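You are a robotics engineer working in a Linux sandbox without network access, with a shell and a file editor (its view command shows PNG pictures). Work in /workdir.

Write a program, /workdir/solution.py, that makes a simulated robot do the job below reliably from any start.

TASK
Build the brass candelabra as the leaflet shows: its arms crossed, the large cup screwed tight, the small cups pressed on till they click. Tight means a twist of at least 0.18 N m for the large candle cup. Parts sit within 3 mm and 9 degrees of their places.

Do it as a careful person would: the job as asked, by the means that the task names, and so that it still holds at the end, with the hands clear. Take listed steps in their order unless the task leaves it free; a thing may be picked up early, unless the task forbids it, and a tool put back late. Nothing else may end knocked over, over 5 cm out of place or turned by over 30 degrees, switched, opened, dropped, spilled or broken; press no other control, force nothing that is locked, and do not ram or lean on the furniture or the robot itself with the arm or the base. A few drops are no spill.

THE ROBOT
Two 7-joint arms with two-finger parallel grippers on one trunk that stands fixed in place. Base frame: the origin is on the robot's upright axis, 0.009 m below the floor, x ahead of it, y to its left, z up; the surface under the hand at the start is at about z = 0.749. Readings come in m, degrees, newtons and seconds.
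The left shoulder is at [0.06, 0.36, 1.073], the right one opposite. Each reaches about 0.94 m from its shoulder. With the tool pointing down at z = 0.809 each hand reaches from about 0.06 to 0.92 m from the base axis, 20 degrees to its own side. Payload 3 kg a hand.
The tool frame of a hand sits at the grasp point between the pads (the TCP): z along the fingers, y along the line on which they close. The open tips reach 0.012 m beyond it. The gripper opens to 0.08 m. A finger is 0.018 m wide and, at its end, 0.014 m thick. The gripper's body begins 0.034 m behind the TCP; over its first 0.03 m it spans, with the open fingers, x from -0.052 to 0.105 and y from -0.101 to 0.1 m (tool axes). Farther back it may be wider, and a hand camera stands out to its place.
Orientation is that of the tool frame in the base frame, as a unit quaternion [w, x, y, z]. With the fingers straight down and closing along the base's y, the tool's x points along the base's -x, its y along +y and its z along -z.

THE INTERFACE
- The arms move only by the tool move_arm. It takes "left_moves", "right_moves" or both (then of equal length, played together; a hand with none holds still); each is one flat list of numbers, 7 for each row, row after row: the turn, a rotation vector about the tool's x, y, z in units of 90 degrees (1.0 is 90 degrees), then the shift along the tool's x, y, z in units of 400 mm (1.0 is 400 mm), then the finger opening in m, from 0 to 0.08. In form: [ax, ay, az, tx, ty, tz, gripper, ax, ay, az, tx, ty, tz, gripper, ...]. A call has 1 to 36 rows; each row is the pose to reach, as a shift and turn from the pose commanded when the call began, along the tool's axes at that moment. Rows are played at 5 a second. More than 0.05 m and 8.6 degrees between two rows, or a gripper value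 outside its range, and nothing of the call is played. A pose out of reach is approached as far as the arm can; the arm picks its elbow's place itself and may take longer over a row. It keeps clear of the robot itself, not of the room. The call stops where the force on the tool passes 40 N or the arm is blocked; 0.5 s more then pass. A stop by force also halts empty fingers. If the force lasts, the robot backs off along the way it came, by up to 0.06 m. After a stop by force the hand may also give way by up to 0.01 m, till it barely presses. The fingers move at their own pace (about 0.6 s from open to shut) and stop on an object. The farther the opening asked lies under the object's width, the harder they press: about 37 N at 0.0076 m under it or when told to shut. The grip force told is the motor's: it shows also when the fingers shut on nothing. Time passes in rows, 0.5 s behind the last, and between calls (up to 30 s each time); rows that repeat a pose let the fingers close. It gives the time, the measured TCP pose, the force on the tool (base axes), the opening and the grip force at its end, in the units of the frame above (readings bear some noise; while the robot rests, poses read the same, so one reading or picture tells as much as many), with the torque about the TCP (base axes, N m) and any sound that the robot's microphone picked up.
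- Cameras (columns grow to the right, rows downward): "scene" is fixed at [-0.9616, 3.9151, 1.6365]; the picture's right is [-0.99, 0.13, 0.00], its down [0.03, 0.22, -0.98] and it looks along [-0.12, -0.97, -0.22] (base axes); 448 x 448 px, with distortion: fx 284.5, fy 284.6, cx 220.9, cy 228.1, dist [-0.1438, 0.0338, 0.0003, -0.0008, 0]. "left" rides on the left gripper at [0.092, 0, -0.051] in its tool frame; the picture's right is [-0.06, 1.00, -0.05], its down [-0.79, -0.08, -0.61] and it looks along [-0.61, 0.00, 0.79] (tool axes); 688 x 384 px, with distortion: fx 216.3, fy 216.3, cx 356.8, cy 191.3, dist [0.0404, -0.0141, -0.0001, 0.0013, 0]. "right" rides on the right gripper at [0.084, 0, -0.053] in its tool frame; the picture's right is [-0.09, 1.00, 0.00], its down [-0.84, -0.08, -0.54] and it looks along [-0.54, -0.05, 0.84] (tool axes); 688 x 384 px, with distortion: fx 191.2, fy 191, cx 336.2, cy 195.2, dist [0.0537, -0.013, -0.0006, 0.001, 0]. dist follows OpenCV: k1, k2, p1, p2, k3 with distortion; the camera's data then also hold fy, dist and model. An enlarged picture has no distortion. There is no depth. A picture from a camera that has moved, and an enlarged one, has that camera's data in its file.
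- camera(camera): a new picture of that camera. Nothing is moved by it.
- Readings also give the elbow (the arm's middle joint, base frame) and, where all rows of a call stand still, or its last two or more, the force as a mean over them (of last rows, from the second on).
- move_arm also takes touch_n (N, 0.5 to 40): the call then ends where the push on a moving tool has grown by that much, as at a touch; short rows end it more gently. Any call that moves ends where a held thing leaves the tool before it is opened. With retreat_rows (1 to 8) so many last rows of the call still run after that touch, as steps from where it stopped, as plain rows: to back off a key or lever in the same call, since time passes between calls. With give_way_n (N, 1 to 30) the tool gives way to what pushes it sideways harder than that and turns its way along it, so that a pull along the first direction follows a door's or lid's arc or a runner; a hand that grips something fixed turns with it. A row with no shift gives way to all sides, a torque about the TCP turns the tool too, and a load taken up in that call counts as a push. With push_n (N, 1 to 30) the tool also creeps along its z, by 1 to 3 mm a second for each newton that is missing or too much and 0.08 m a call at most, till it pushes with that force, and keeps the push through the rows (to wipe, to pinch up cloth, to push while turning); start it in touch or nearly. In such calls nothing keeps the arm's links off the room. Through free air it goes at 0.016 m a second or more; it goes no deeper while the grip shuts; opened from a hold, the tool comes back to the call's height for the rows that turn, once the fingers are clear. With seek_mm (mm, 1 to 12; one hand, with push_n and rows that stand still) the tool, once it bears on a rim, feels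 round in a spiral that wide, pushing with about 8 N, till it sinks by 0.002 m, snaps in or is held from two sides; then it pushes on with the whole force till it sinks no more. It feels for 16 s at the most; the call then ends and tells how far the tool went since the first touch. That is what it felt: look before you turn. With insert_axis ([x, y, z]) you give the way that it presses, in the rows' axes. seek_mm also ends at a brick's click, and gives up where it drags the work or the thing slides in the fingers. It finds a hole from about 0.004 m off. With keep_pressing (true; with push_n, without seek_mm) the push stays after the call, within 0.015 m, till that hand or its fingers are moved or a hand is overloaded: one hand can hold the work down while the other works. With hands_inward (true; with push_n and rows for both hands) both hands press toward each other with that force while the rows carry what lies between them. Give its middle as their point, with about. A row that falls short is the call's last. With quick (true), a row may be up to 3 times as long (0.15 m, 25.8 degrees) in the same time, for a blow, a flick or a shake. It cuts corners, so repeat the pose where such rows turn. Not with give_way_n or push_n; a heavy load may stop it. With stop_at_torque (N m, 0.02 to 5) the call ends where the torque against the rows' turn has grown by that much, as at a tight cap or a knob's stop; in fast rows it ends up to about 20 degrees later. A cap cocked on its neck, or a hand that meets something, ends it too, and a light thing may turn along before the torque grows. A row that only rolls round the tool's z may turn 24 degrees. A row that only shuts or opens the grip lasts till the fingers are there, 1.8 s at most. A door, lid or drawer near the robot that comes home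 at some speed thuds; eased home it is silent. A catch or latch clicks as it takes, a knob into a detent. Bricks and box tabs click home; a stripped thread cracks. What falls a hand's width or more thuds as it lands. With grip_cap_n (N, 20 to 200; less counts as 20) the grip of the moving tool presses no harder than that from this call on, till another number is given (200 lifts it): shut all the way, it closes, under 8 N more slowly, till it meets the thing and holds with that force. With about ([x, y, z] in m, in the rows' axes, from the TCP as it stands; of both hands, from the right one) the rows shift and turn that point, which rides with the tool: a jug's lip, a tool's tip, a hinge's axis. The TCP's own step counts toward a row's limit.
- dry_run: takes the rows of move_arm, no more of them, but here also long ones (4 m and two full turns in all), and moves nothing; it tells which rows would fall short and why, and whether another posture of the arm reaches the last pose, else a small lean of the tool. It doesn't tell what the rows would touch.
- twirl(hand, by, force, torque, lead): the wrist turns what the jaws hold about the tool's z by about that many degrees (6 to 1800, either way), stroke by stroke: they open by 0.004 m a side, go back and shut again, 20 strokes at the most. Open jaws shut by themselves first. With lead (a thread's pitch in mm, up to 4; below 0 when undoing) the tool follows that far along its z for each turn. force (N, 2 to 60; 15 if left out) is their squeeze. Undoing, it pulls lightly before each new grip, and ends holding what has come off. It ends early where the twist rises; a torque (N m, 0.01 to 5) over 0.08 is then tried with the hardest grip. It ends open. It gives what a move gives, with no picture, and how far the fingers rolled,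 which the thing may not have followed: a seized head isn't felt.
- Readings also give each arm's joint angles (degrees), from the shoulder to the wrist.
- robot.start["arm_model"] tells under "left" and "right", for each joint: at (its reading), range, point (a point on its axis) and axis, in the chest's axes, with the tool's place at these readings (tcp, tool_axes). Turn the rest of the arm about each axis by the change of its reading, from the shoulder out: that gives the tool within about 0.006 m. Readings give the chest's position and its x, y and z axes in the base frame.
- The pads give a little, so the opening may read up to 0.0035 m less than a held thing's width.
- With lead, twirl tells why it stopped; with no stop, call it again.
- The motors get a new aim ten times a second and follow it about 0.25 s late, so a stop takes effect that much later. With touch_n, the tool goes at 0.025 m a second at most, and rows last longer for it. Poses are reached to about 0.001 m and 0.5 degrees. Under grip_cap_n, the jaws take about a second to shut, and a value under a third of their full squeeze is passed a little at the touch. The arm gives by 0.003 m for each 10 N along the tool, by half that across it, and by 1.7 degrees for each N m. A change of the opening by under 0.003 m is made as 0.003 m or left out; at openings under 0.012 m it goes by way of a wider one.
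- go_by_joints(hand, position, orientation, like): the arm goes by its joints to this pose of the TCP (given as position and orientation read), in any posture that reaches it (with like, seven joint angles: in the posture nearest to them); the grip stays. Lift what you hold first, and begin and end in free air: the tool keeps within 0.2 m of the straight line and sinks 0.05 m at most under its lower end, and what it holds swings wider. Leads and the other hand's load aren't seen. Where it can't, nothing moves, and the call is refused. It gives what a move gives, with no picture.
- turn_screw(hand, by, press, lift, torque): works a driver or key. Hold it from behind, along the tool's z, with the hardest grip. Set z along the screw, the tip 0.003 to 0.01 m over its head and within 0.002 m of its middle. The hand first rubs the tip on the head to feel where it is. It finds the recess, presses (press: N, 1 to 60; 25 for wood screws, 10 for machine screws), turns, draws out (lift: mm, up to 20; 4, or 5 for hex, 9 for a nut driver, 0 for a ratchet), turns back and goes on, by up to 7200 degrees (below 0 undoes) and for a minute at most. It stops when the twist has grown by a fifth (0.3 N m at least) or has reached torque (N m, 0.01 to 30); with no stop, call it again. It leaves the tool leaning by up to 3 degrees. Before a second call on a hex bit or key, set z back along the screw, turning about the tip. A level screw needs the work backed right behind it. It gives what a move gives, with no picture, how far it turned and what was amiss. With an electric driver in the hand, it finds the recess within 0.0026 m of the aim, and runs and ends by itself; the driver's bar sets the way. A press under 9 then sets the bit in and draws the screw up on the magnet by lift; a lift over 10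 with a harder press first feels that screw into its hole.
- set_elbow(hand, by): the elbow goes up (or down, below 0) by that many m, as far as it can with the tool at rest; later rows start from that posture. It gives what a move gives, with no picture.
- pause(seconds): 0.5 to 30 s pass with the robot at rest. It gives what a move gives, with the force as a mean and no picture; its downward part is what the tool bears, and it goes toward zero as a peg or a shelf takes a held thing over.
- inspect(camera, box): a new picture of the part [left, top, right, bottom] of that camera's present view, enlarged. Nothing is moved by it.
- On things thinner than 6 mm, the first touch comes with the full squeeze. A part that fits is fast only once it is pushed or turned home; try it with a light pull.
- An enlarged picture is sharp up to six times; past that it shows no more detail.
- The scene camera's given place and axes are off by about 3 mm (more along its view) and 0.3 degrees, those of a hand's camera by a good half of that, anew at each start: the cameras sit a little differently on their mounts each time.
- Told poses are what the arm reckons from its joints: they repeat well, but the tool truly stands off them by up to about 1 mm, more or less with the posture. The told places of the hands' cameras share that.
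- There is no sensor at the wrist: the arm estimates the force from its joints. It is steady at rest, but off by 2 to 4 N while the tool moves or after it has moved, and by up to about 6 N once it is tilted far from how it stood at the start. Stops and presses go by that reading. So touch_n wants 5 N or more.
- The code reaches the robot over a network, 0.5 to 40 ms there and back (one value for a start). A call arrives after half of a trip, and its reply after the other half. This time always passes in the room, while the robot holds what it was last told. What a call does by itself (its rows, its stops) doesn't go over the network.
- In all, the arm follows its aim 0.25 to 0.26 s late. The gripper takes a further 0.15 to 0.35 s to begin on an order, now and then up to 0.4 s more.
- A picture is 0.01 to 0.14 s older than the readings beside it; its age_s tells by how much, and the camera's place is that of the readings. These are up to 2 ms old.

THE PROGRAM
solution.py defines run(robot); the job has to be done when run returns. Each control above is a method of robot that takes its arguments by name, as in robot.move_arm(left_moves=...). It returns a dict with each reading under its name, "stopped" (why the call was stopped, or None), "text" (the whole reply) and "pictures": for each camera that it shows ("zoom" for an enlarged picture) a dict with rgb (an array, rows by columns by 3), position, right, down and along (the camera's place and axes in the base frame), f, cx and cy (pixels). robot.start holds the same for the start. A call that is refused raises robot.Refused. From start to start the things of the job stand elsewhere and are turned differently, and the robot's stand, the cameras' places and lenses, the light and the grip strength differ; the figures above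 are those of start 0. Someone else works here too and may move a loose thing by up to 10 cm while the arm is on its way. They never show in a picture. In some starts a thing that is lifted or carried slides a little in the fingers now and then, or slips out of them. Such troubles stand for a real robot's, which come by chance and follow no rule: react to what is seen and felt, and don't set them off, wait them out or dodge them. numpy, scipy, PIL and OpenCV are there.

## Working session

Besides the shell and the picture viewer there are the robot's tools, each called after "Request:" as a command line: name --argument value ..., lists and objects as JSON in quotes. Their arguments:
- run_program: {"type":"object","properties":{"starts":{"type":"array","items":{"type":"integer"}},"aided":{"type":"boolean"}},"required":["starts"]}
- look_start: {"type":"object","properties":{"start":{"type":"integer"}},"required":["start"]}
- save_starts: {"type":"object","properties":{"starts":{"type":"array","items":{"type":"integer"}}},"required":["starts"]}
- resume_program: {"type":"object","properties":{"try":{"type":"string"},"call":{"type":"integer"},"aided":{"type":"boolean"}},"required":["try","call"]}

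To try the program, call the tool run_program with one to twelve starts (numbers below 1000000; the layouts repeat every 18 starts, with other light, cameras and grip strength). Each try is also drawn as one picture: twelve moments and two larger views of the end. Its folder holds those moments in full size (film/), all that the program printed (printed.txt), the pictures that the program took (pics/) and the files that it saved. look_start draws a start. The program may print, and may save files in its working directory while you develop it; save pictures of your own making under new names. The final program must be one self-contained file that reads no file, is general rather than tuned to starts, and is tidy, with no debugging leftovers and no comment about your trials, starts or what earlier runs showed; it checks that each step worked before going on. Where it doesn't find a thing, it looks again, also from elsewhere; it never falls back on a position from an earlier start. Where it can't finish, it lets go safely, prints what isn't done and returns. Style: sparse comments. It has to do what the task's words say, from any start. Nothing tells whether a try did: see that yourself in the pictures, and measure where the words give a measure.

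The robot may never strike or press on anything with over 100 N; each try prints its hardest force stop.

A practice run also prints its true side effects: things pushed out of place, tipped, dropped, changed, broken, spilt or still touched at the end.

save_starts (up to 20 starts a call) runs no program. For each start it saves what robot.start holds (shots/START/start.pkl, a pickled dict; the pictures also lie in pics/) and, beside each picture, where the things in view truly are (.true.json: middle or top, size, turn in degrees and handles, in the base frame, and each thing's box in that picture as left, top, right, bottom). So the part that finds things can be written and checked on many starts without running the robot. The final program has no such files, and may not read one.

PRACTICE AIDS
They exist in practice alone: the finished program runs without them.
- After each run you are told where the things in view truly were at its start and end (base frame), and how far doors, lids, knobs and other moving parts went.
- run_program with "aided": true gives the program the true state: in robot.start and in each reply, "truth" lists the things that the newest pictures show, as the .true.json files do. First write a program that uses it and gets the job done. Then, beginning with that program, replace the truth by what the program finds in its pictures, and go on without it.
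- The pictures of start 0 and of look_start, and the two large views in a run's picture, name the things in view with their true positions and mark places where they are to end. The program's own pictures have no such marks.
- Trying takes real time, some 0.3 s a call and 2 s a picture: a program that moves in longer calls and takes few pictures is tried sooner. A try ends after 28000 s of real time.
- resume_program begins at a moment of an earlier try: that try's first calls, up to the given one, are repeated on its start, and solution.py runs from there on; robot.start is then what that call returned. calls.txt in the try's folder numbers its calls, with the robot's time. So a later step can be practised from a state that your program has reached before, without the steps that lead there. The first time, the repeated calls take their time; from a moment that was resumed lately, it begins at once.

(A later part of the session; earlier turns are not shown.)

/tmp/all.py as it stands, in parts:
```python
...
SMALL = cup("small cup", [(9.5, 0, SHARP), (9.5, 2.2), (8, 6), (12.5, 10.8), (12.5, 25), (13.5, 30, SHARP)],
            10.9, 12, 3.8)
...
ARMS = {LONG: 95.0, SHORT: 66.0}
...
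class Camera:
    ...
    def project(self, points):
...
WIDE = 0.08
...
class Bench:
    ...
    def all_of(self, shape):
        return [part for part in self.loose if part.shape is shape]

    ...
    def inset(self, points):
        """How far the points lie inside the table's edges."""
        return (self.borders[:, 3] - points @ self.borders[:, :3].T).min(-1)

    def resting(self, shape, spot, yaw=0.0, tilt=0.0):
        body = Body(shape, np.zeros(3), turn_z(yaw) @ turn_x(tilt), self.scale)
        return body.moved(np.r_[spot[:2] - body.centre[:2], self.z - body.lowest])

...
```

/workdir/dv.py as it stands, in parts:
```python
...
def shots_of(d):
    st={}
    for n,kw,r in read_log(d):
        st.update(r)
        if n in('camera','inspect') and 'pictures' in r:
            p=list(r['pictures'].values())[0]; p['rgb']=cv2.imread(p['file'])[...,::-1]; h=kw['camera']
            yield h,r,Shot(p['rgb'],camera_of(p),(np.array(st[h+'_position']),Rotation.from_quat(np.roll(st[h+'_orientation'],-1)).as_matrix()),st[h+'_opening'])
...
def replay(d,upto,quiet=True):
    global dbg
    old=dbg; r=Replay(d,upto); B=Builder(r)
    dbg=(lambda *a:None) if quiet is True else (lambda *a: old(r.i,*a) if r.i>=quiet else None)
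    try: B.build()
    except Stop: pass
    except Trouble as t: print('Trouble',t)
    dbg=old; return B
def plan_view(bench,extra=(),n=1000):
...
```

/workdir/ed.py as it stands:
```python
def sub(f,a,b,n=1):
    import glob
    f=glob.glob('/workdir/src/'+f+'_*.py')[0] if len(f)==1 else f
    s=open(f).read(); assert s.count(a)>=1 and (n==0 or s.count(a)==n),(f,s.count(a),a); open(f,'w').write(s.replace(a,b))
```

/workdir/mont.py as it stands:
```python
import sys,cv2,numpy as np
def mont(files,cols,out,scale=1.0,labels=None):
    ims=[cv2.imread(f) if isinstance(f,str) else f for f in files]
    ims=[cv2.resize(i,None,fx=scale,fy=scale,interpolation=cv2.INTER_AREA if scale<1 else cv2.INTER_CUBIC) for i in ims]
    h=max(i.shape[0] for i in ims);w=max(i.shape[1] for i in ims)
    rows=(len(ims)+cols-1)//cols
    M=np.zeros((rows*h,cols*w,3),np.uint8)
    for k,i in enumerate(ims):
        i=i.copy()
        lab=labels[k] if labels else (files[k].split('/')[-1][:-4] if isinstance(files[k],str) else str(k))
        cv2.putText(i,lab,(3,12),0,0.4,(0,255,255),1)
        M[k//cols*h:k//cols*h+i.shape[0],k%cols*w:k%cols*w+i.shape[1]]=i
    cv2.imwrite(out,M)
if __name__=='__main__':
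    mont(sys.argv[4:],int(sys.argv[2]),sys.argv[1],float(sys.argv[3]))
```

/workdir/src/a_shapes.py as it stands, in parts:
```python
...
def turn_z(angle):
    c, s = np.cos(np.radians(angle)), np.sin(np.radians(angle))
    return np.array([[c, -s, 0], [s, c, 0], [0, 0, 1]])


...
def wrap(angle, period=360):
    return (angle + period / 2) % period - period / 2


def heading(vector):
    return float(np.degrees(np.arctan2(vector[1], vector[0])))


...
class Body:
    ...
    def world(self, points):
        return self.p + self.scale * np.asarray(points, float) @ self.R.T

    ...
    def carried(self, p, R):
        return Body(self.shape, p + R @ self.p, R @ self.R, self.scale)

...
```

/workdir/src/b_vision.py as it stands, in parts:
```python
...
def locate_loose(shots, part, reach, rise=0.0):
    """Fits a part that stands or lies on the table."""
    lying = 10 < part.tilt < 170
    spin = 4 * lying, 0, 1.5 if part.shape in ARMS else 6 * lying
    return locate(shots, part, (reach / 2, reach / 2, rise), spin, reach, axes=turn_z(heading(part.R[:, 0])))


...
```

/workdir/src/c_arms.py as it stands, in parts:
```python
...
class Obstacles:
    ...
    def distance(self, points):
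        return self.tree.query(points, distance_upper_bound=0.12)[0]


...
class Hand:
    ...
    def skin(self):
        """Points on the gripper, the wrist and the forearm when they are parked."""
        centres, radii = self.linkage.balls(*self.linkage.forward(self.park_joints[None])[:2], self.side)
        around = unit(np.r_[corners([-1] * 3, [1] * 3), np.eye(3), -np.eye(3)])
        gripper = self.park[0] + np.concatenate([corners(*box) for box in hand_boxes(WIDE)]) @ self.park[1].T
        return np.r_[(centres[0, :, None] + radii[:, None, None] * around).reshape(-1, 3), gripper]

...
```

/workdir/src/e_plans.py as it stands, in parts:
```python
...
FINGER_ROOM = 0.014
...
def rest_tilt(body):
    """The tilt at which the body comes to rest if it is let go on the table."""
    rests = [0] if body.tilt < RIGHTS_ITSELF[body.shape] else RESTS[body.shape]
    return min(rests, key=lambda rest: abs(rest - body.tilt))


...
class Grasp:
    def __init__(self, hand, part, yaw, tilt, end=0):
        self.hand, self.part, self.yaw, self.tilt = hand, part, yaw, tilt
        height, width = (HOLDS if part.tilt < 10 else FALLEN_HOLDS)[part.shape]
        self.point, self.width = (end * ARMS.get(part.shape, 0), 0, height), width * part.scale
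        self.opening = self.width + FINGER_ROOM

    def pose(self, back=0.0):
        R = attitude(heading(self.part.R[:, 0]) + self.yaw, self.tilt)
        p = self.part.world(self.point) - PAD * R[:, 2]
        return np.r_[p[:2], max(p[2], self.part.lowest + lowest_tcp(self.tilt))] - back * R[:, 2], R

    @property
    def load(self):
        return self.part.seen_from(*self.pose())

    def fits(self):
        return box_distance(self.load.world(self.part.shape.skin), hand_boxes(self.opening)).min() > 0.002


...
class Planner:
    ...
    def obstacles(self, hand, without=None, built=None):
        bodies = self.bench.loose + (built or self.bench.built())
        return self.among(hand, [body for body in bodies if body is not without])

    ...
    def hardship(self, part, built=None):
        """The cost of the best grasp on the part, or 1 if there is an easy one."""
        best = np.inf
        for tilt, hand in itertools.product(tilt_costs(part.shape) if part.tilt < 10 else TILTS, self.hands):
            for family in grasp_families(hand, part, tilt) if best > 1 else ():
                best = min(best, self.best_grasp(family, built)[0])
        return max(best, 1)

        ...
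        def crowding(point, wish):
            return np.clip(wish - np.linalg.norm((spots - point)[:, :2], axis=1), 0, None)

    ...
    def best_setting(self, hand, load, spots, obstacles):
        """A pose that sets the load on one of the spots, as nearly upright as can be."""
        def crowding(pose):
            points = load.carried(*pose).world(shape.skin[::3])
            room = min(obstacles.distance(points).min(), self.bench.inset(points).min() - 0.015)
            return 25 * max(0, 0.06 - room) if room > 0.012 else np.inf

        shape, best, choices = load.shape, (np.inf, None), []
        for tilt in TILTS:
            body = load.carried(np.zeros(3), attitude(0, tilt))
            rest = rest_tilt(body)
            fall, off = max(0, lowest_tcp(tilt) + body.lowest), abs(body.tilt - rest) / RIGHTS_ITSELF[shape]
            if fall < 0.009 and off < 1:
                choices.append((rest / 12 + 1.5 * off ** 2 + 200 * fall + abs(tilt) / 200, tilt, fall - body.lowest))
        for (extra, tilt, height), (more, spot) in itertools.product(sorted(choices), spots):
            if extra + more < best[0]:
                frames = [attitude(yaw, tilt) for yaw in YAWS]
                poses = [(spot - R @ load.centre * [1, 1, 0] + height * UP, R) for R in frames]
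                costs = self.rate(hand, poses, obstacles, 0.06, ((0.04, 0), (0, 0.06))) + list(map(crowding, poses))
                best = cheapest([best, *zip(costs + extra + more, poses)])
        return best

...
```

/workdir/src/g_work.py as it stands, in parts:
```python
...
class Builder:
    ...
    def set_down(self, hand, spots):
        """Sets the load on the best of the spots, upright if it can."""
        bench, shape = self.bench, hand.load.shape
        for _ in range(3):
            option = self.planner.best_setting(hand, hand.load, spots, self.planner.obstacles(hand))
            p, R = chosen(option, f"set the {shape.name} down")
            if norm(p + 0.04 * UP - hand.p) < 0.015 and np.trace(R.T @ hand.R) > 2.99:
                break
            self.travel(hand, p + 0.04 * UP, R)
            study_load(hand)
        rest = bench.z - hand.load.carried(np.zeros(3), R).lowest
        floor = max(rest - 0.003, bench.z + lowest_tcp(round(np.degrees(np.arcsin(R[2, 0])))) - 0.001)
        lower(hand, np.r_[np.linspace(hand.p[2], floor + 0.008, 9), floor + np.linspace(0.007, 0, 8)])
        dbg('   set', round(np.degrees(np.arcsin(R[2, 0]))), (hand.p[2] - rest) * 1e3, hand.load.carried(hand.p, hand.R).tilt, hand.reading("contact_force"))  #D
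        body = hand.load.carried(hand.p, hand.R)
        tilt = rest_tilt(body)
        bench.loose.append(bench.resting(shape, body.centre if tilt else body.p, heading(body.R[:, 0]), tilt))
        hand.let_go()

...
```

Request:
resume_program --try "017_start10" --call 333 --aided true

```text
start 10: the program ran to its end; ended at 1188 s after 76 calls; force stops 0; side effects: the hand isn't clear of ca top; picture: runs/019_start10/film.png
truly, at the start (base frame, m): tall stem piece middle [0.706, 0.478, 0.778], turned 57.0 degrees; copper-banded stem ball middle [0.41, 0.319, 0.759], turned -131.0 degrees; long candelabra arm middle [0.503, -0.127, 0.765], turned -99.0 degrees; short stem spool middle [0.411, -0.177, 0.761], turned 179.0 degrees; short candelabra arm middle [0.564, 0.485, 0.765], turned -46.0 degrees; drip pan middle [0.682, 0.312, 0.754], turned 24.0 degrees; large candle cup middle [0.383, 0.0, 0.762], turned 33.0 degrees; small candle cup middle [0.422, 0.17, 0.759], turned 99.0 degrees; small candle cup middle [0.67, -0.247, 0.759], turned 10.0 degrees; small candle cup middle [0.311, 0.449, 0.759], turned 20.0 degrees; small candle cup middle [0.369, -0.087, 0.759], turned -99.0 degrees; candelabra leaflet middle [0.834, -0.157, 0.88], turned -90.0 degrees; candelabra foot middle [0.577, 0.146, 0.855], turned -123.0 degrees
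truly, at the end (base frame, m): tall stem piece middle [0.569, 0.127, 0.812], turned 57.0 degrees; copper-banded stem ball middle [0.569, 0.128, 0.856], turned 168.0 degrees; long candelabra arm middle [0.569, 0.128, 0.887], turned -149.0 degrees; short stem spool middle [0.568, 0.128, 0.902], turned -162.0 degrees; short candelabra arm middle [0.569, 0.128, 0.935], turned -59.0 degrees; drip pan middle [0.568, 0.128, 0.943], turned 84.0 degrees; large candle cup middle [0.569, 0.127, 0.972], turned -18.0 degrees; small candle cup middle [0.422, 0.17, 0.759], turned 99.0 degrees; small candle cup middle [0.67, -0.247, 0.759], turned 10.0 degrees; small candle cup middle [0.311, 0.449, 0.759], turned 20.0 degrees; small candle cup middle [0.369, -0.087, 0.759], turned -99.0 degrees; candelabra foot middle [0.569, 0.127, 0.855], turned -149.0 degrees; candelabra leaflet middle [0.834, -0.157, 0.88], turned -90.0 degrees
900 0.05 13.0 2 the twist at the wrist rose to the torque asked for  (-123.0, 199.0, 0.975)
200 0.1 200.0 3   (-123.0, 0.0, 0.974)
200 0.15 200.0 3   (-123.0, 159.0, 0.973)
200 0.2 200.0 3   (-123.0, 319.0, 0.973)
200 0.25 156.0 3 the twist at the wrist rose to the torque asked for  (-123.0, 139.0, 0.972)
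200 0.3 1.0 2 the twist at the wrist rose to the torque asked for  (-122.0, 136.0, 0.972)
200 0.35 45.0 2 the twist at the wrist rose to the torque asked for  (-124.0, 134.0, 0.972)
200 0.4 64.0 3 the twist at the wrist rose to the torque asked for  (-129.0, 132.0, 0.972)
300 0.1 48.0 2 the twist at the wrist rose to the torque asked for  (-128.0, 168.0, 0.972)
300 0.1 88.0 3 the twist at the wrist rose to the torque asked for  (-128.0, 141.0, 0.972)
300 0.2 108.0 3 the twist at the wrist rose to the torque asked for  (-128.0, 137.0, 0.972)
300 0.2 88.0 3 the twist at the wrist rose to the torque asked for  (-128.0, 137.0, 0.972)
300 0.2 87.0 3 the twist at the wrist rose to the torque asked for  (-128.0, 136.0, 0.972)
300 0.25 87.0 3 the twist at the wrist rose to the torque asked for  (-128.0, 135.0, 0.972)
300 0.25 87.0 3 the twist at the wrist rose to the torque asked for  (-128.0, 136.0, 0.972)
300 0.25 87.0 3 the twist at the wrist rose to the torque asked for  (-128.0, 136.0, 0.972)
300 0.3 88.0 3 the twist at the wrist rose to the torque asked for  (-128.0, 134.0, 0.972)
300 0.3 114.0 3 the twist at the wrist rose to the torque asked for  (-128.0, 132.0, 0.972)
300 0.3 110.0 3 the twist at the wrist rose to the torque asked for  (-131.0, 128.0, 0.972)
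300 0.4 159.0 4 the twist at the wrist rose to the torque asked for  (-140.0, 131.0, 0.972)
300 0.4 195.0 3 the twist at the wrist rose to the torque asked for  (-149.0, 131.0, 0.972)
```

```bash
cd /workdir && grep -h " press " runs/017_start11/dbg.txt runs/017_start17/dbg.txt | head -16; cat > exp10.py <<'E'
import numpy as np
def run(robot):
    h='right' if robot.start['right_position'][2]<robot.start['left_position'][2] else 'left'
    def mv(rows,**k): return robot.move_arm(**{h+'_moves':[float(x) for r in rows for x in r]},**k)
    from scipy.spatial.transform import Rotation
    def state():
        r=mv([[0,0,0,0,0,-0.04/0.4,0.045]]); T={t['name']:t for t in r['truth']}
        f,c=T.get('candelabra foot'),T.get('large candle cup')
        R=Rotation.from_quat(np.roll(r[h+'_orientation'],-1)).as_matrix()
        d=(np.array(c['centre'])+[0,0,0.011]-r[h+'_position'])@R
        mv([np.r_[0,0,0,d/0.4*k,0.045] for k in (.5,1,1)])
        return (f['centre'][:2],f['yaw'],(c['yaw']-f['yaw'])%360)
    def tw(by,**k):
        r=robot.twirl(hand=h,by=by,**k); print(by,k.get('torque'),r['fingers rolled'],r['strokes'],(r['stopped'] or '')[:20],r.get('heard',''),'j7',r[h+'_joint angles'][6],state())
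    def stroke(n,step,**k):
        mv([[0,0,-20*i/90,0,0,0,0.045] for i in (1,2)]); r0=mv([[0]*7]*2)
        r=mv([[0,0,step*(i+1)/90,0,0,0,0] for i in range(n)],**k); mv([[0]*6+[0.045]]*2)
        print('  stroke',n,step,k,'rolled %.0f sank %.1f'%(r[h+'_joint angles'][6]-r0[h+'_joint angles'][6],1e3*(r0[h+'_position'][2]-r[h+'_position'][2])),r0[h+'_gripper_force'],r[h+'_contact_force'],r[h+'_wrist_torque'][2],(r['stopped'] or '')[:90],r.get('heard',''),state())
    def undo(): robot.twirl(hand=h,by=-50,force=60,lead=-1.25)
    for t in (0.1,0.12,0.15,0.2): tw(300,torque=t,lead=1.25); undo()
    for n,step,k in ((10,4,dict(push_n=10)),(20,2,dict(push_n=10)),(10,4,dict(push_n=15)),(20,2,dict(push_n=15)),(20,2,dict(push_n=15,stop_at_torque=0.3))):
        tw(300,torque=0.15,lead=1.25); stroke(n,step,**k); stroke(n,step,**k); undo()
E
cp exp10.py solution.py
```

```text
388 620    press 14 [0.5916 0.0129 0.9532] [-4.30 3.80 13.10]
389 621    press 19 [0.5916 0.0128 0.9531] [-5.80 4.90 18.20]
390 623    press 23 [0.5917 0.0128 0.9530] [-7.50 6.20 23.70]
391 624    press 27 [0.5914 0.0133 0.9521] [-7.20 6.00 25.50]
423 667    press 14 [0.6957 -0.0741 0.9553] [-2.90 -0.20 13.80]
424 668    press 19 [0.6955 -0.0741 0.9546] [-0.40 1.00 18.00]
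425 670    press 23 [0.6955 -0.0743 0.9537] [-5.90 -2.00 22.20]
456 709    press 14 [0.7067 0.0440 0.9087] [-1.50 -0.20 13.40]
457 710    press 19 [0.7069 0.0443 0.9068] [-3.50 -2.40 17.30]
488 760    press 14 [0.5816 -0.1044 0.9067] [-3.20 1.10 13.20]
489 762    press 19 [0.5817 -0.1045 0.9063] [-5.60 3.20 18.30]
490 764    press 23 [0.5818 -0.1044 0.9058] [-6.50 4.80 22.60]
407 656    press 14 [0.4981 0.0675 0.9508] [1.80 -0.10 13.20]
408 658    press 19 [0.4981 0.0675 0.9507] [0.30 -1.60 18.80]
409 659    press 23 [0.4979 0.0672 0.9501] [-3.90 -5.90 23.50]
440 697    press 14 [0.6054 0.1388 0.9509] [0.20 -0.60 13.00]
```

Request:
resume_program --try "017_start16" --call 323 --aided true

```text
start 16: the program ran to its end; ended at 931 s after 96 calls; force stops 0; side effects: the hand isn't clear of ca top; picture: runs/020_start16/film.png
truly, at the start (base frame, m): tall stem piece middle [0.668, 0.143, 0.773], turned -124.0 degrees; copper-banded stem ball middle [0.5, -0.054, 0.756], turned 12.0 degrees; long candelabra arm middle [0.471, 0.315, 0.761], turned 134.0 degrees; short stem spool middle [0.448, 0.036, 0.758], turned -38.0 degrees; short candelabra arm middle [0.527, -0.193, 0.761], turned -75.0 degrees; drip pan middle [0.7, 0.277, 0.751], turned 56.0 degrees; small candle cup middle [0.581, 0.277, 0.759], turned -85.0 degrees; small candle cup middle [0.428, 0.163, 0.759], turned -126.0 degrees; small candle cup middle [0.439, -0.072, 0.759], turned -160.0 degrees; small candle cup middle [0.576, -0.035, 0.759], turned -71.0 degrees; candelabra leaflet middle [0.757, -0.183, 0.883], turned -92.0 degrees; candelabra foot middle [0.561, 0.096, 0.841], turned -127.0 degrees
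truly, at the end (base frame, m): tall stem piece middle [0.558, 0.096, 0.803], turned -4.0 degrees; copper-banded stem ball middle [0.557, 0.096, 0.842], turned -104.0 degrees; long candelabra arm middle [0.557, 0.096, 0.87], turned 3.0 degrees; short stem spool middle [0.557, 0.097, 0.884], turned -166.0 degrees; short candelabra arm middle [0.557, 0.096, 0.913], turned 93.0 degrees; drip pan middle [0.556, 0.096, 0.92], turned 147.0 degrees; large candle cup middle [0.557, 0.097, 0.945], turned 145.0 degrees; small candle cup middle [0.581, 0.277, 0.759], turned -85.0 degrees; small candle cup middle [0.428, 0.163, 0.759], turned -126.0 degrees; small candle cup middle [0.439, -0.072, 0.759], turned -160.0 degrees; small candle cup middle [0.576, -0.035, 0.759], turned -71.0 degrees; candelabra foot middle [0.557, 0.097, 0.841], turned 93.0 degrees; candelabra leaflet middle [0.757, -0.183, 0.883], turned -92.0 degrees
300 0.1 2.0 2 the twist at the wri  j7 -37.5 ([0.561, 0.096], -127.0, 90.0)
300 0.12 12.0 2 the twist at the wri  j7 -58.2 ([0.561, 0.096], -127.0, 112.0)
300 0.15 85.0 3 the twist at the wri  j7 -79.1 ([0.561, 0.094], -128.0, 85.0)
300 0.2 37.0 2 the twist at the wri  j7 -137.4 ([0.56, 0.094], -129.0, 87.0)
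300 0.15 27.0 2 the twist at the wri  j7 -175.9 ([0.56, 0.094], -129.0, 103.0)
  stroke 10 4 {'push_n': 10} rolled 37 sank 0.7 29.0 [2.9, -1.9, 9.6] 0.49   ([0.56, 0.094], -129.0, 77.0)
  stroke 10 4 {'push_n': 10} rolled 37 sank 1.4 28.8 [1.5, -1.1, 8.9] 0.52   ([0.56, 0.094], -129.0, 55.0)
300 0.15 0.0 2 the twist at the wri  j7 -178.1 ([0.56, 0.094], -81.0, 55.0)
  stroke 20 2 {'push_n': 10} rolled 37 sank 3.3 28.9 [-0.4, 0.7, 9.0] 0.45   ([0.56, 0.094], -82.0, 55.0)
  stroke 20 2 {'push_n': 10} rolled 37 sank 3.2 29.2 [-3.8, -0.1, 8.9] 0.51   ([0.559, 0.095], -84.0, 54.0)
300 0.15 2.0 2 the twist at the wri  j7 -178.5 ([0.558, 0.095], -33.0, 55.0)
  stroke 10 4 {'push_n': 15} rolled 39 sank 5.2 28.8 [-0.8, -1.6, 13.6] 0.24   ([0.558, 0.095], -33.0, 55.0)
  stroke 10 4 {'push_n': 15} rolled 38 sank 5.0 28.8 [1.8, -2.0, 12.5] 0.32   ([0.558, 0.095], -33.0, 55.0)
300 0.15 2.0 2 the twist at the wri  j7 -177.8 ([0.558, 0.094], 9.0, 55.0)
  stroke 20 2 {'push_n': 15} rolled 39 sank 5.0 29.4 [1.0, -2.5, 13.8] 0.27   ([0.558, 0.094], 9.0, 55.0)
  stroke 20 2 {'push_n': 15} rolled 39 sank 3.1 29.3 [-4.8, -0.5, 13.2] 0.29   ([0.557, 0.098], 5.0, 50.0)
300 0.15 2.0 2 the twist at the wri  j7 -177.4 ([0.557, 0.098], 52.0, 52.0)
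  stroke 20 2 {'push_n': 15, 'stop_at_torque': 0.3} rolled 3 sank 0.0 29.3 [-1.1, -0.8, -0.4] -0.06 stopped in row 3 (right hand): the torque grew by the amount asked; the commanded pose is   ([0.557, 0.098], 52.0, 52.0)
  stroke 20 2 {'push_n': 15, 'stop_at_torque': 0.3} rolled 3 sank 0.0 29.0 [-1.0, -1.4, 0.5] -0.23 stopped in row 3 (right hand): the torque grew by the amount asked; the commanded pose is   ([0.557, 0.097], 52.0, 52.0)
```

```bash
cd /workdir
cat > t16.py <<'E'
from dv import *
import dv
B=replay('runs/017_start10',88); b=B.bench
cv2.imwrite('v/a.png',plan_view(b)[150:800,100:1100])
pickle.dump((b.z,b.scale),open('/tmp/x.pkl','wb'))
for p in b.all_of(SMALL): print(p.centre,p.tilt,heading(p.R[:,2]),B.planner.hardship(p))
B=replay('runs/017_start19',341); b=B.bench
cv2.imwrite('v/b.png',plan_view(b)[150:800,100:1100])
for p in b.loose: print(p.shape.name,p.centre,p.tilt,B.planner.hardship(p))
E
python t16.py; cut -c1-150 runs/017_start10/dbg.txt | uniq -c | awk '$2>=70' | grep -v " fit \| grip \| load \| seen \| thread \| sight \| press " | cut -c5- | head -90
```

```text
[0.3135 0.4471 0.7623] 90.43045439934377 -70.16468411237585 1
[0.4231 0.1699 0.7623] 90.6660134089377 9.431119447161535 1
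[ 0.3705 -0.0857  0.7623] 90.37914299845254 170.18939354619854 1
[ 0.6693 -0.2463  0.7623] 90.08834954253315 -80.16590838059157 inf
Trouble no arm can get at the drip pan
small cup [ 0.4217 -0.1949  0.7622] 81.63849707592517 1
small cup [ 0.5015 -0.2133  0.7623] 90.90466204347456 1
large cup [0.666  0.1386 0.7639] 76.89882937054567 1
small cup [ 0.4809 -0.5296  0.7622] 75.0 1
small cup [ 0.4288 -0.2759  0.7623] 90.64063166857127 1
drip pan [ 0.4957 -0.0383  0.7559] 0.0 inf
  1 71 83   calib 6 [0.10 0.00 0.10 0.10 0.10 0.10] [0.00 -0.00 -0.10 -0.00 0.20 -0.00]
  1 71 83   yaws [-32.83 -31.17 -34.22 -33.23 -34.55 -29.50] [0.69, 0.7, 0.66, 0.67, 0.65, 0.71]
  1 71 83   calib 12 [0.20 0.00 0.10 0.30 0.10 0.30 0.20 0.00 1.20 0.40 0.30 0.40] [0.10 0.00 -0.10 0.00 0.20 -0.00 -0.00 -0.00 -0.00 -0.00 -0.00 -0.00]
  1 71 83   yaws [-33.86 -32.75 -34.21 -33.75 -33.67 -32.55] [0.71, 0.7, 0.65, 0.65, 0.67, 0.7]
  1 71 83   calib 12 [0.20 0.00 0.30 0.30 0.20 0.40 0.30 0.20 0.80 0.50 0.30 0.30] [0.10 0.10 -0.00 0.10 0.30 0.00 0.00 0.00 0.00 0.00 0.00 0.00]
  1 71 83 foot left [0.5772 0.1454 0.7482] 56.54 1.052 [0.25 -0.33 -0.46 -0.02 -0.21 -0.10]
  1 76 101   see [0.5009 -0.1334 0.7633] [('long arm', 0, 0.75), ('stem ball', 85, 0.38)]
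  1 77 101   see [0.5607 0.4921 0.7633] [('short arm', 0, 0.74), ('stem ball', 97, 0.27)]
  1 78 101   see [0.6798 0.3087 0.7633] [('drip pan', 0, 0.8), ('drip pan', 180, 0.39)]
  1 79 101   see [0.7125 0.4901 0.7633] [('tall stem piece', 0, 0.73), ('tall stem piece', 99, 0.31)]
  1 80 101   see [0.4106 0.3186 0.7633] [('stem ball', 0, 0.62), ('large cup', 0, 0.25)]
  1 81 101   see [0.3849 -0.0005 0.7633] [('large cup', 91, 0.67), ('small cup', 71, 0.28)]
  1 82 101   see [0.5814 0.7575 0.7633] []
  1 83 101   see [0.3135 0.4455 0.7633] [('small cup', 90, 0.67), ('stem ball', 94, 0.34)]
  1 84 101   see [0.4114 -0.1755 0.7633] [('stem spool', 0, 0.77), ('stem ball', 89, 0.42)]
  1 85 101   see [0.4237 0.1708 0.7633] [('small cup', 91, 0.64), ('small cup', 82, 0.37)]
  1 86 101   see [0.3683 -0.0837 0.7633] [('small cup', 90, 0.57), ('small cup', 93, 0.29)]
  1 87 101   see [0.6694 -0.2490 0.7633] [('small cup', 90, 0.65), ('stem ball', 81, 0.46)]
  8 87 101 TROUBLE no arm can get at the small cup
  1 87 101 MOUNT tall stem piece 0.2087
  1 87 101 pick tall stem piece left [0.7062 0.4764 0.7799] 0 yaw 300 tilt 45
  1 117 177 MOUNT stem ball 0.0353
  1 117 177 pick stem ball left [0.4114 0.3180 0.7610] 0 yaw 0 tilt 45
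  1 118 179       route 3 0.02 [0.03 0.06] 65
  1 148 217 MOUNT long arm 0.004446
  1 148 217 pick long arm right [0.5028 -0.1270 0.7673] 0 yaw 0 tilt 0
  1 181 258 MOUNT stem spool 0.0001091
  1 181 258 pick stem spool left [0.4113 -0.1760 0.7631] 0 yaw 255 tilt 0
  1 212 300 MOUNT short arm 0.4751
  1 212 300 pick short arm left [0.5647 0.4832 0.7673] 0 yaw 0 tilt 0
  1 241 333 MOUNT drip pan 0.6787
  1 241 333 pick drip pan left [0.6825 0.3105 0.7557] 0 yaw 240 tilt -10
  1 270 370 MOUNT large cup inf
  1 270 370 shift 2.007
  1 270 370 pick large cup left [0.3842 0.0009 0.7643] 91 yaw 90 tilt -20
  1 282 392       route 4 0.02 [0.02 0.03] 284
  1 289 414    set 60 -0.617 7.895 [1.00 -0.90 -2.60]
  1 291 417 MOUNT large cup 0.001262
  1 291 417 pick large cup left [0.5018 0.3706 0.7694] 0 yaw 30 tilt 0
  1 327 460 cup [1.13 -0.43 6.44] 0.207 0.6776
  1 333 530 twirl [0.7734 -0.7008 0.9775] None
  1 334 600 twirl [0.37 -1.20 -2.12] the twist at the wrist rose to the torque asked for
  1 337 603 MOUNT small cup inf
  1 337 603 shift 0.8884
  1 337 603 pick small cup left [0.3135 0.4471 0.7623] 90 yaw 270 tilt 60
  1 344 620   gone ['small cup']
  1 344 620 TROUBLE the small cup is no longer where it was
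  1 351 629   see [0.5633 0.7560 0.7633] []
  1 352 629   see [0.3044 0.3869 0.7633] [('small cup', 81, 0.52), ('stem ball', 97, 0.3)]
  1 352 629 MOUNT small cup inf
  1 352 629 shift 1.157
  1 352 629 pick small cup left [0.3045 0.3898 0.7622] 81 yaw 270 tilt 60
  1 371 670    set -30 -1.866 1.826 [-2.00 -1.80 2.00]
  1 373 672 MOUNT small cup 0.3967
  1 373 672 pick small cup left [0.4991 0.4091 0.7641] 0 yaw 30 tilt 0
  1 386 690 TROUBLE the small cup slipped out of the fingers
  1 393 698   see [0.5697 0.7565 0.7633] []
  1 397 702   see [0.6578 0.2853 0.7633] [('small cup', 89, 0.64), ('stem ball', 80, 0.34)]
  1 397 702 MOUNT small cup inf
  1 397 702 shift 2.358
  1 397 702 pick small cup left [0.3705 -0.0857 0.7623] 90 yaw 90 tilt -20
  1 411 729 TROUBLE the small cup slipped out of the fingers
  1 419 738   see [0.5746 0.7570 0.7633] []
  1 420 738   see [0.3567 -0.0841 0.7633] [('small cup', 89, 0.57), ('small cup', 95, 0.3)]
  1 420 738 MOUNT small cup inf
  1 420 738 shift 3.811
  1 420 738 pick small cup left [0.3590 -0.0850 0.7623] 89 yaw 90 tilt -20
  1 439 776    set 60 -1.333 8.751 [-1.10 2.40 -1.20]
  1 441 778 MOUNT small cup 0.3991
  1 441 778 pick small cup right [0.4005 -0.0914 0.7641] 0 yaw 285 tilt 0
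  1 476 826 MOUNT small cup inf
  1 476 826 shift 6.738
  1 476 826 pick small cup right [0.4231 0.1699 0.7623] 91 yaw 270 tilt -10
  1 492 855    set -20 -0.5602 80.21 [0.90 -1.30 0.10]
  1 494 858 MOUNT small cup inf
  1 494 858 shift 0.7689
  1 494 858 pick small cup left [0.3812 0.2500 0.7622] 75 yaw 270 tilt 52
  1 515 898    set -35 -1.422 3.452 [-1.50 -0.80 -0.30]
  1 517 901 MOUNT small cup 0.4011
  1 517 901 pick small cup left [0.5013 0.3701 0.7641] 0 yaw 30 tilt 0
  1 548 941 MOUNT small cup inf
  1 548 941 shift 9.458
  1 548 941 pick small cup left [0.6604 0.2853 0.7623] 89 yaw 270 tilt -35
  1 568 970    set -35 -1.348 90.27 [-0.90 0.80 -1.30]
  1 570 974 MOUNT small cup inf
  1 570 974 shift 6.567
  1 570 974 pick small cup left [0.7197 0.3299 0.7623] 89 yaw 270 tilt -10
  1 585 996    set -20 -1.205 80.12 [-2.50 0.30 2.50]
  1 587 999 MOUNT small cup inf
  1 587 999 shift 6.393
```

View /workdir/v/a.png

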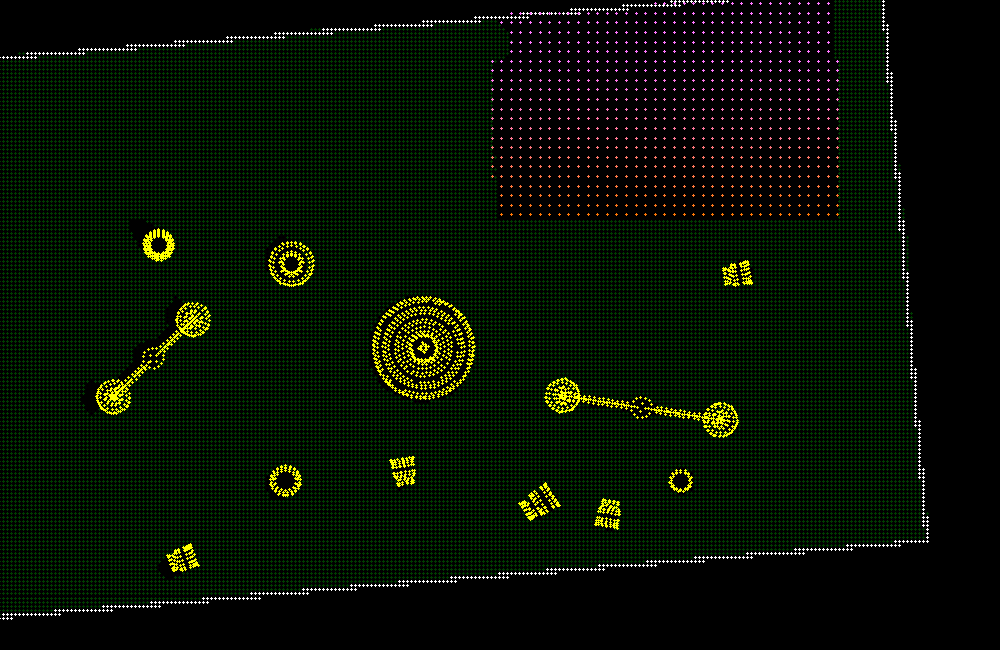

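```bash
cd /workdir && diff -rq src bak/src_017; python - <<'E'
from ed import sub
# end-to-end grasps
sub('e','''        self.point, self.width = (end * ARMS.get(part.shape, 0), 0, height), width * part.scale
        self.opening = self.width + FINGER_ROOM
''','''        self.point = end * ARMS.get(part.shape, 0), 0, height
        if part.lying and yaw % 180 == 0:
            self.point, width = (0, 5, part.shape.height / 2), part.shape.height
        self.width = width * part.scale
        held = self.load.world(part.shape.skin)
        self.opening = min(WIDE, max(self.width, 2 * np.abs(held[np.abs(held[:, 0]) < 0.012, 1]).max(initial=0)) + FINGER_ROOM)
''')
sub('a','''    @property
    def lowest(self):''','''    @property
    def lying(self):
        return 10 < self.tilt < 170

    @property
    def lowest(self):''')
sub('b','''    lying = 10 < part.tilt < 170
    spin = 4 * lying, 0, 1.5 if part.shape in ARMS else 6 * lying
''','''    spin = 4 * part.lying, 0, 1.5 if part.shape in ARMS else 6 * part.lying
''')
E
sed -n '/^class Grasp/,/^def cheapest/p' src/e_plans.py; python - <<'E'
import json,glob
for k in (10,1,16):
    for f in glob.glob(f'/workdir/shots/{k}/pics/*right.true.json'):
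        j=json.load(open(f)); j=j if isinstance(j,list) else j.get('things',j.get('truth'))
        print([t for t in j if 'leaflet' in t['name']])
E
```

```text
class Grasp:
    def __init__(self, hand, part, yaw, tilt, end=0):
        self.hand, self.part, self.yaw, self.tilt = hand, part, yaw, tilt
        height, width = (HOLDS if part.tilt < 10 else FALLEN_HOLDS)[part.shape]
        self.point = end * ARMS.get(part.shape, 0), 0, height
        if part.lying and yaw % 180 == 0:
            self.point, width = (0, 5, part.shape.height / 2), part.shape.height
        self.width = width * part.scale
        held = self.load.world(part.shape.skin)
        self.opening = min(WIDE, max(self.width, 2 * np.abs(held[np.abs(held[:, 0]) < 0.012, 1]).max(initial=0)) + FINGER_ROOM)

    def pose(self, back=0.0):
        R = attitude(heading(self.part.R[:, 0]) + self.yaw, self.tilt)
        p = self.part.world(self.point) - PAD * R[:, 2]
        return np.r_[p[:2], max(p[2], self.part.lowest + lowest_tcp(self.tilt))] - back * R[:, 2], R

    @property
    def load(self):
        return self.part.seen_from(*self.pose())

    def fits(self):
        return box_distance(self.load.world(self.part.shape.skin), hand_boxes(self.opening)).min() > 0.002


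def grasp_families(hand, part, tilt):
    """Lists of grasps; those of one list hold the part alike."""
    if 10 < part.tilt < 170:
        families = [[Grasp(hand, part, yaw, tilt, end)] for yaw in (90, 270) for end in (1, -1)[:1 + (part.shape in ARMS)]]
    else:
        families = [[Grasp(hand, part, yaw, tilt) for yaw in ((0, 180) if part.shape in ARMS else YAWS)]]
    return [family for family in families if family[0].fits()]


def cheapest(options):
[{'name': 'candelabra leaflet', 'centre': [0.834, -0.157, 0.88], 'size': [0.424, 0.195, 0.268], 'yaw': -90.0, 'tilt': 0, 'foot_top_z': [0.746, 1.014], 'box': [180, 201, 526, 426]}]
[{'name': 'candelabra leaflet', 'centre': [0.769, -0.273, 0.876], 'size': [0.406, 0.186, 0.256], 'yaw': -95.0, 'tilt': 0, 'foot_top_z': [0.748, 1.004], 'box': [232, 200, 517, 393]}]
[{'name': 'candelabra leaflet', 'centre': [0.757, -0.183, 0.883], 'size': [0.438, 0.201, 0.277], 'yaw': -92.0, 'tilt': 0, 'foot_top_z': [0.745, 1.022], 'box': [200, 190, 477, 369]}]
```

```bash
cd /workdir && python - <<'E'
from ed import sub
sub('e','''        self.point = end * ARMS.get(part.shape, 0), 0, height
        if part.lying and yaw % 180 == 0:
            self.point, width = (0, 5, part.shape.height / 2), part.shape.height
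        self.width = width * part.scale
        held = self.load.world(part.shape.skin)
        self.opening = min(WIDE, max(self.width, 2 * np.abs(held[np.abs(held[:, 0]) < 0.012, 1]).max(initial=0)) + FINGER_ROOM)
''','''        self.point, endwise = (end * ARMS.get(part.shape, 0), 0, height), part.lying and yaw % 180 == 0
        if endwise:
            self.point, width = (0, 5, part.shape.height / 2), part.shape.height
        self.width = width * part.scale
        self.opening = min(WIDE, self.width + FINGER_ROOM + 0.006 * endwise)
''')
sub('e','''    if 10 < part.tilt < 170:
        families = [[Grasp(hand, part, yaw, tilt, end)] for yaw in (90, 270) for end in (1, -1)[:1 + (part.shape in ARMS)]]
    else:''','''    if part.lying and part.shape in ARMS:
        families = [[Grasp(hand, part, yaw, tilt, end)] for yaw in (90, 270) for end in (1, -1)]
    elif part.lying:
        families = [[Grasp(hand, part, yaw, tilt)] for yaw in (90, 270, 0, 180)]
    else:''')
sub('e','''        def crowding(pose):
            points = load.carried(*pose).world(shape.skin[::3])
            room = min(obstacles.distance(points).min(), self.bench.inset(points).min() - 0.015)
            return 25 * max(0, 0.06 - room) if room > 0.012 else np.inf
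''','''        def drawback(pose):
            """A part needs room round it and, while it lies, is best stood up with its top toward the shoulder."""
            part = load.carried(*pose)
            points = part.world(shape.skin[::3])
            room = min(obstacles.distance(points).min(), self.bench.inset(points).min() - 0.015)
            askew = abs(wrap(heading(part.R[:, 2]) - heading(hand.linkage.shoulder - part.p)))
            return 25 * max(0, 0.06 - room) + (rest_tilt(part) > 0) * askew / 40 if room > 0.012 else np.inf
''')
sub('e','+ list(map(crowding, poses))','+ list(map(drawback, poses))')
sub('e','''                choices.append((rest / 12 + 1.5 * off ** 2 + 200 * fall + abs(tilt) / 200, tilt, fall - body.lowest))
''','''                cost = 7 * round(rest / 90) + 1.5 * off ** 2 + 200 * fall + abs(tilt) / 200
                choices.append((cost, tilt, fall - body.lowest))
''')
sub('g','''        bench.loose.append(bench.resting(shape, body.centre if tilt else body.p, heading(body.R[:, 0]), tilt))
''','''        yaw = heading(body.R[:, 2]) + 90 if tilt else heading(body.R[:, 0])
        bench.loose.append(bench.resting(shape, body.centre if tilt else body.p, yaw, tilt))
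''')
E
cat > t17.py <<'E'
from dv import *
B=replay('runs/017_start10',75); b=B.bench; ims=[]
for h,r,s in shots_of('runs/017_start10'):
    if s.camera.dist is None: continue
    im=s.image.astype(np.uint8)[...,::-1].copy()
    R=turn_z(-90); c=np.array([0.834,-0.157,0.746])
    for P in ([[-.212,-.0975,0],[-.212,0,.268],[-.212,.0975,0]],[[.212,-.0975,0],[.212,0,.268],[.212,.0975,0]]):
        cv2.polylines(im,[s.camera.project(c+np.array(P)@R.T).astype(np.int32)],False,(0,0,255))
    ims.append(im[::-1,::-1])
    if len(ims)==4: break
cv2.imwrite('v/a.png',np.vstack([np.hstack(ims[:2]),np.hstack(ims[2:])]))
E
python t17.py
```

```text
(no output)
```

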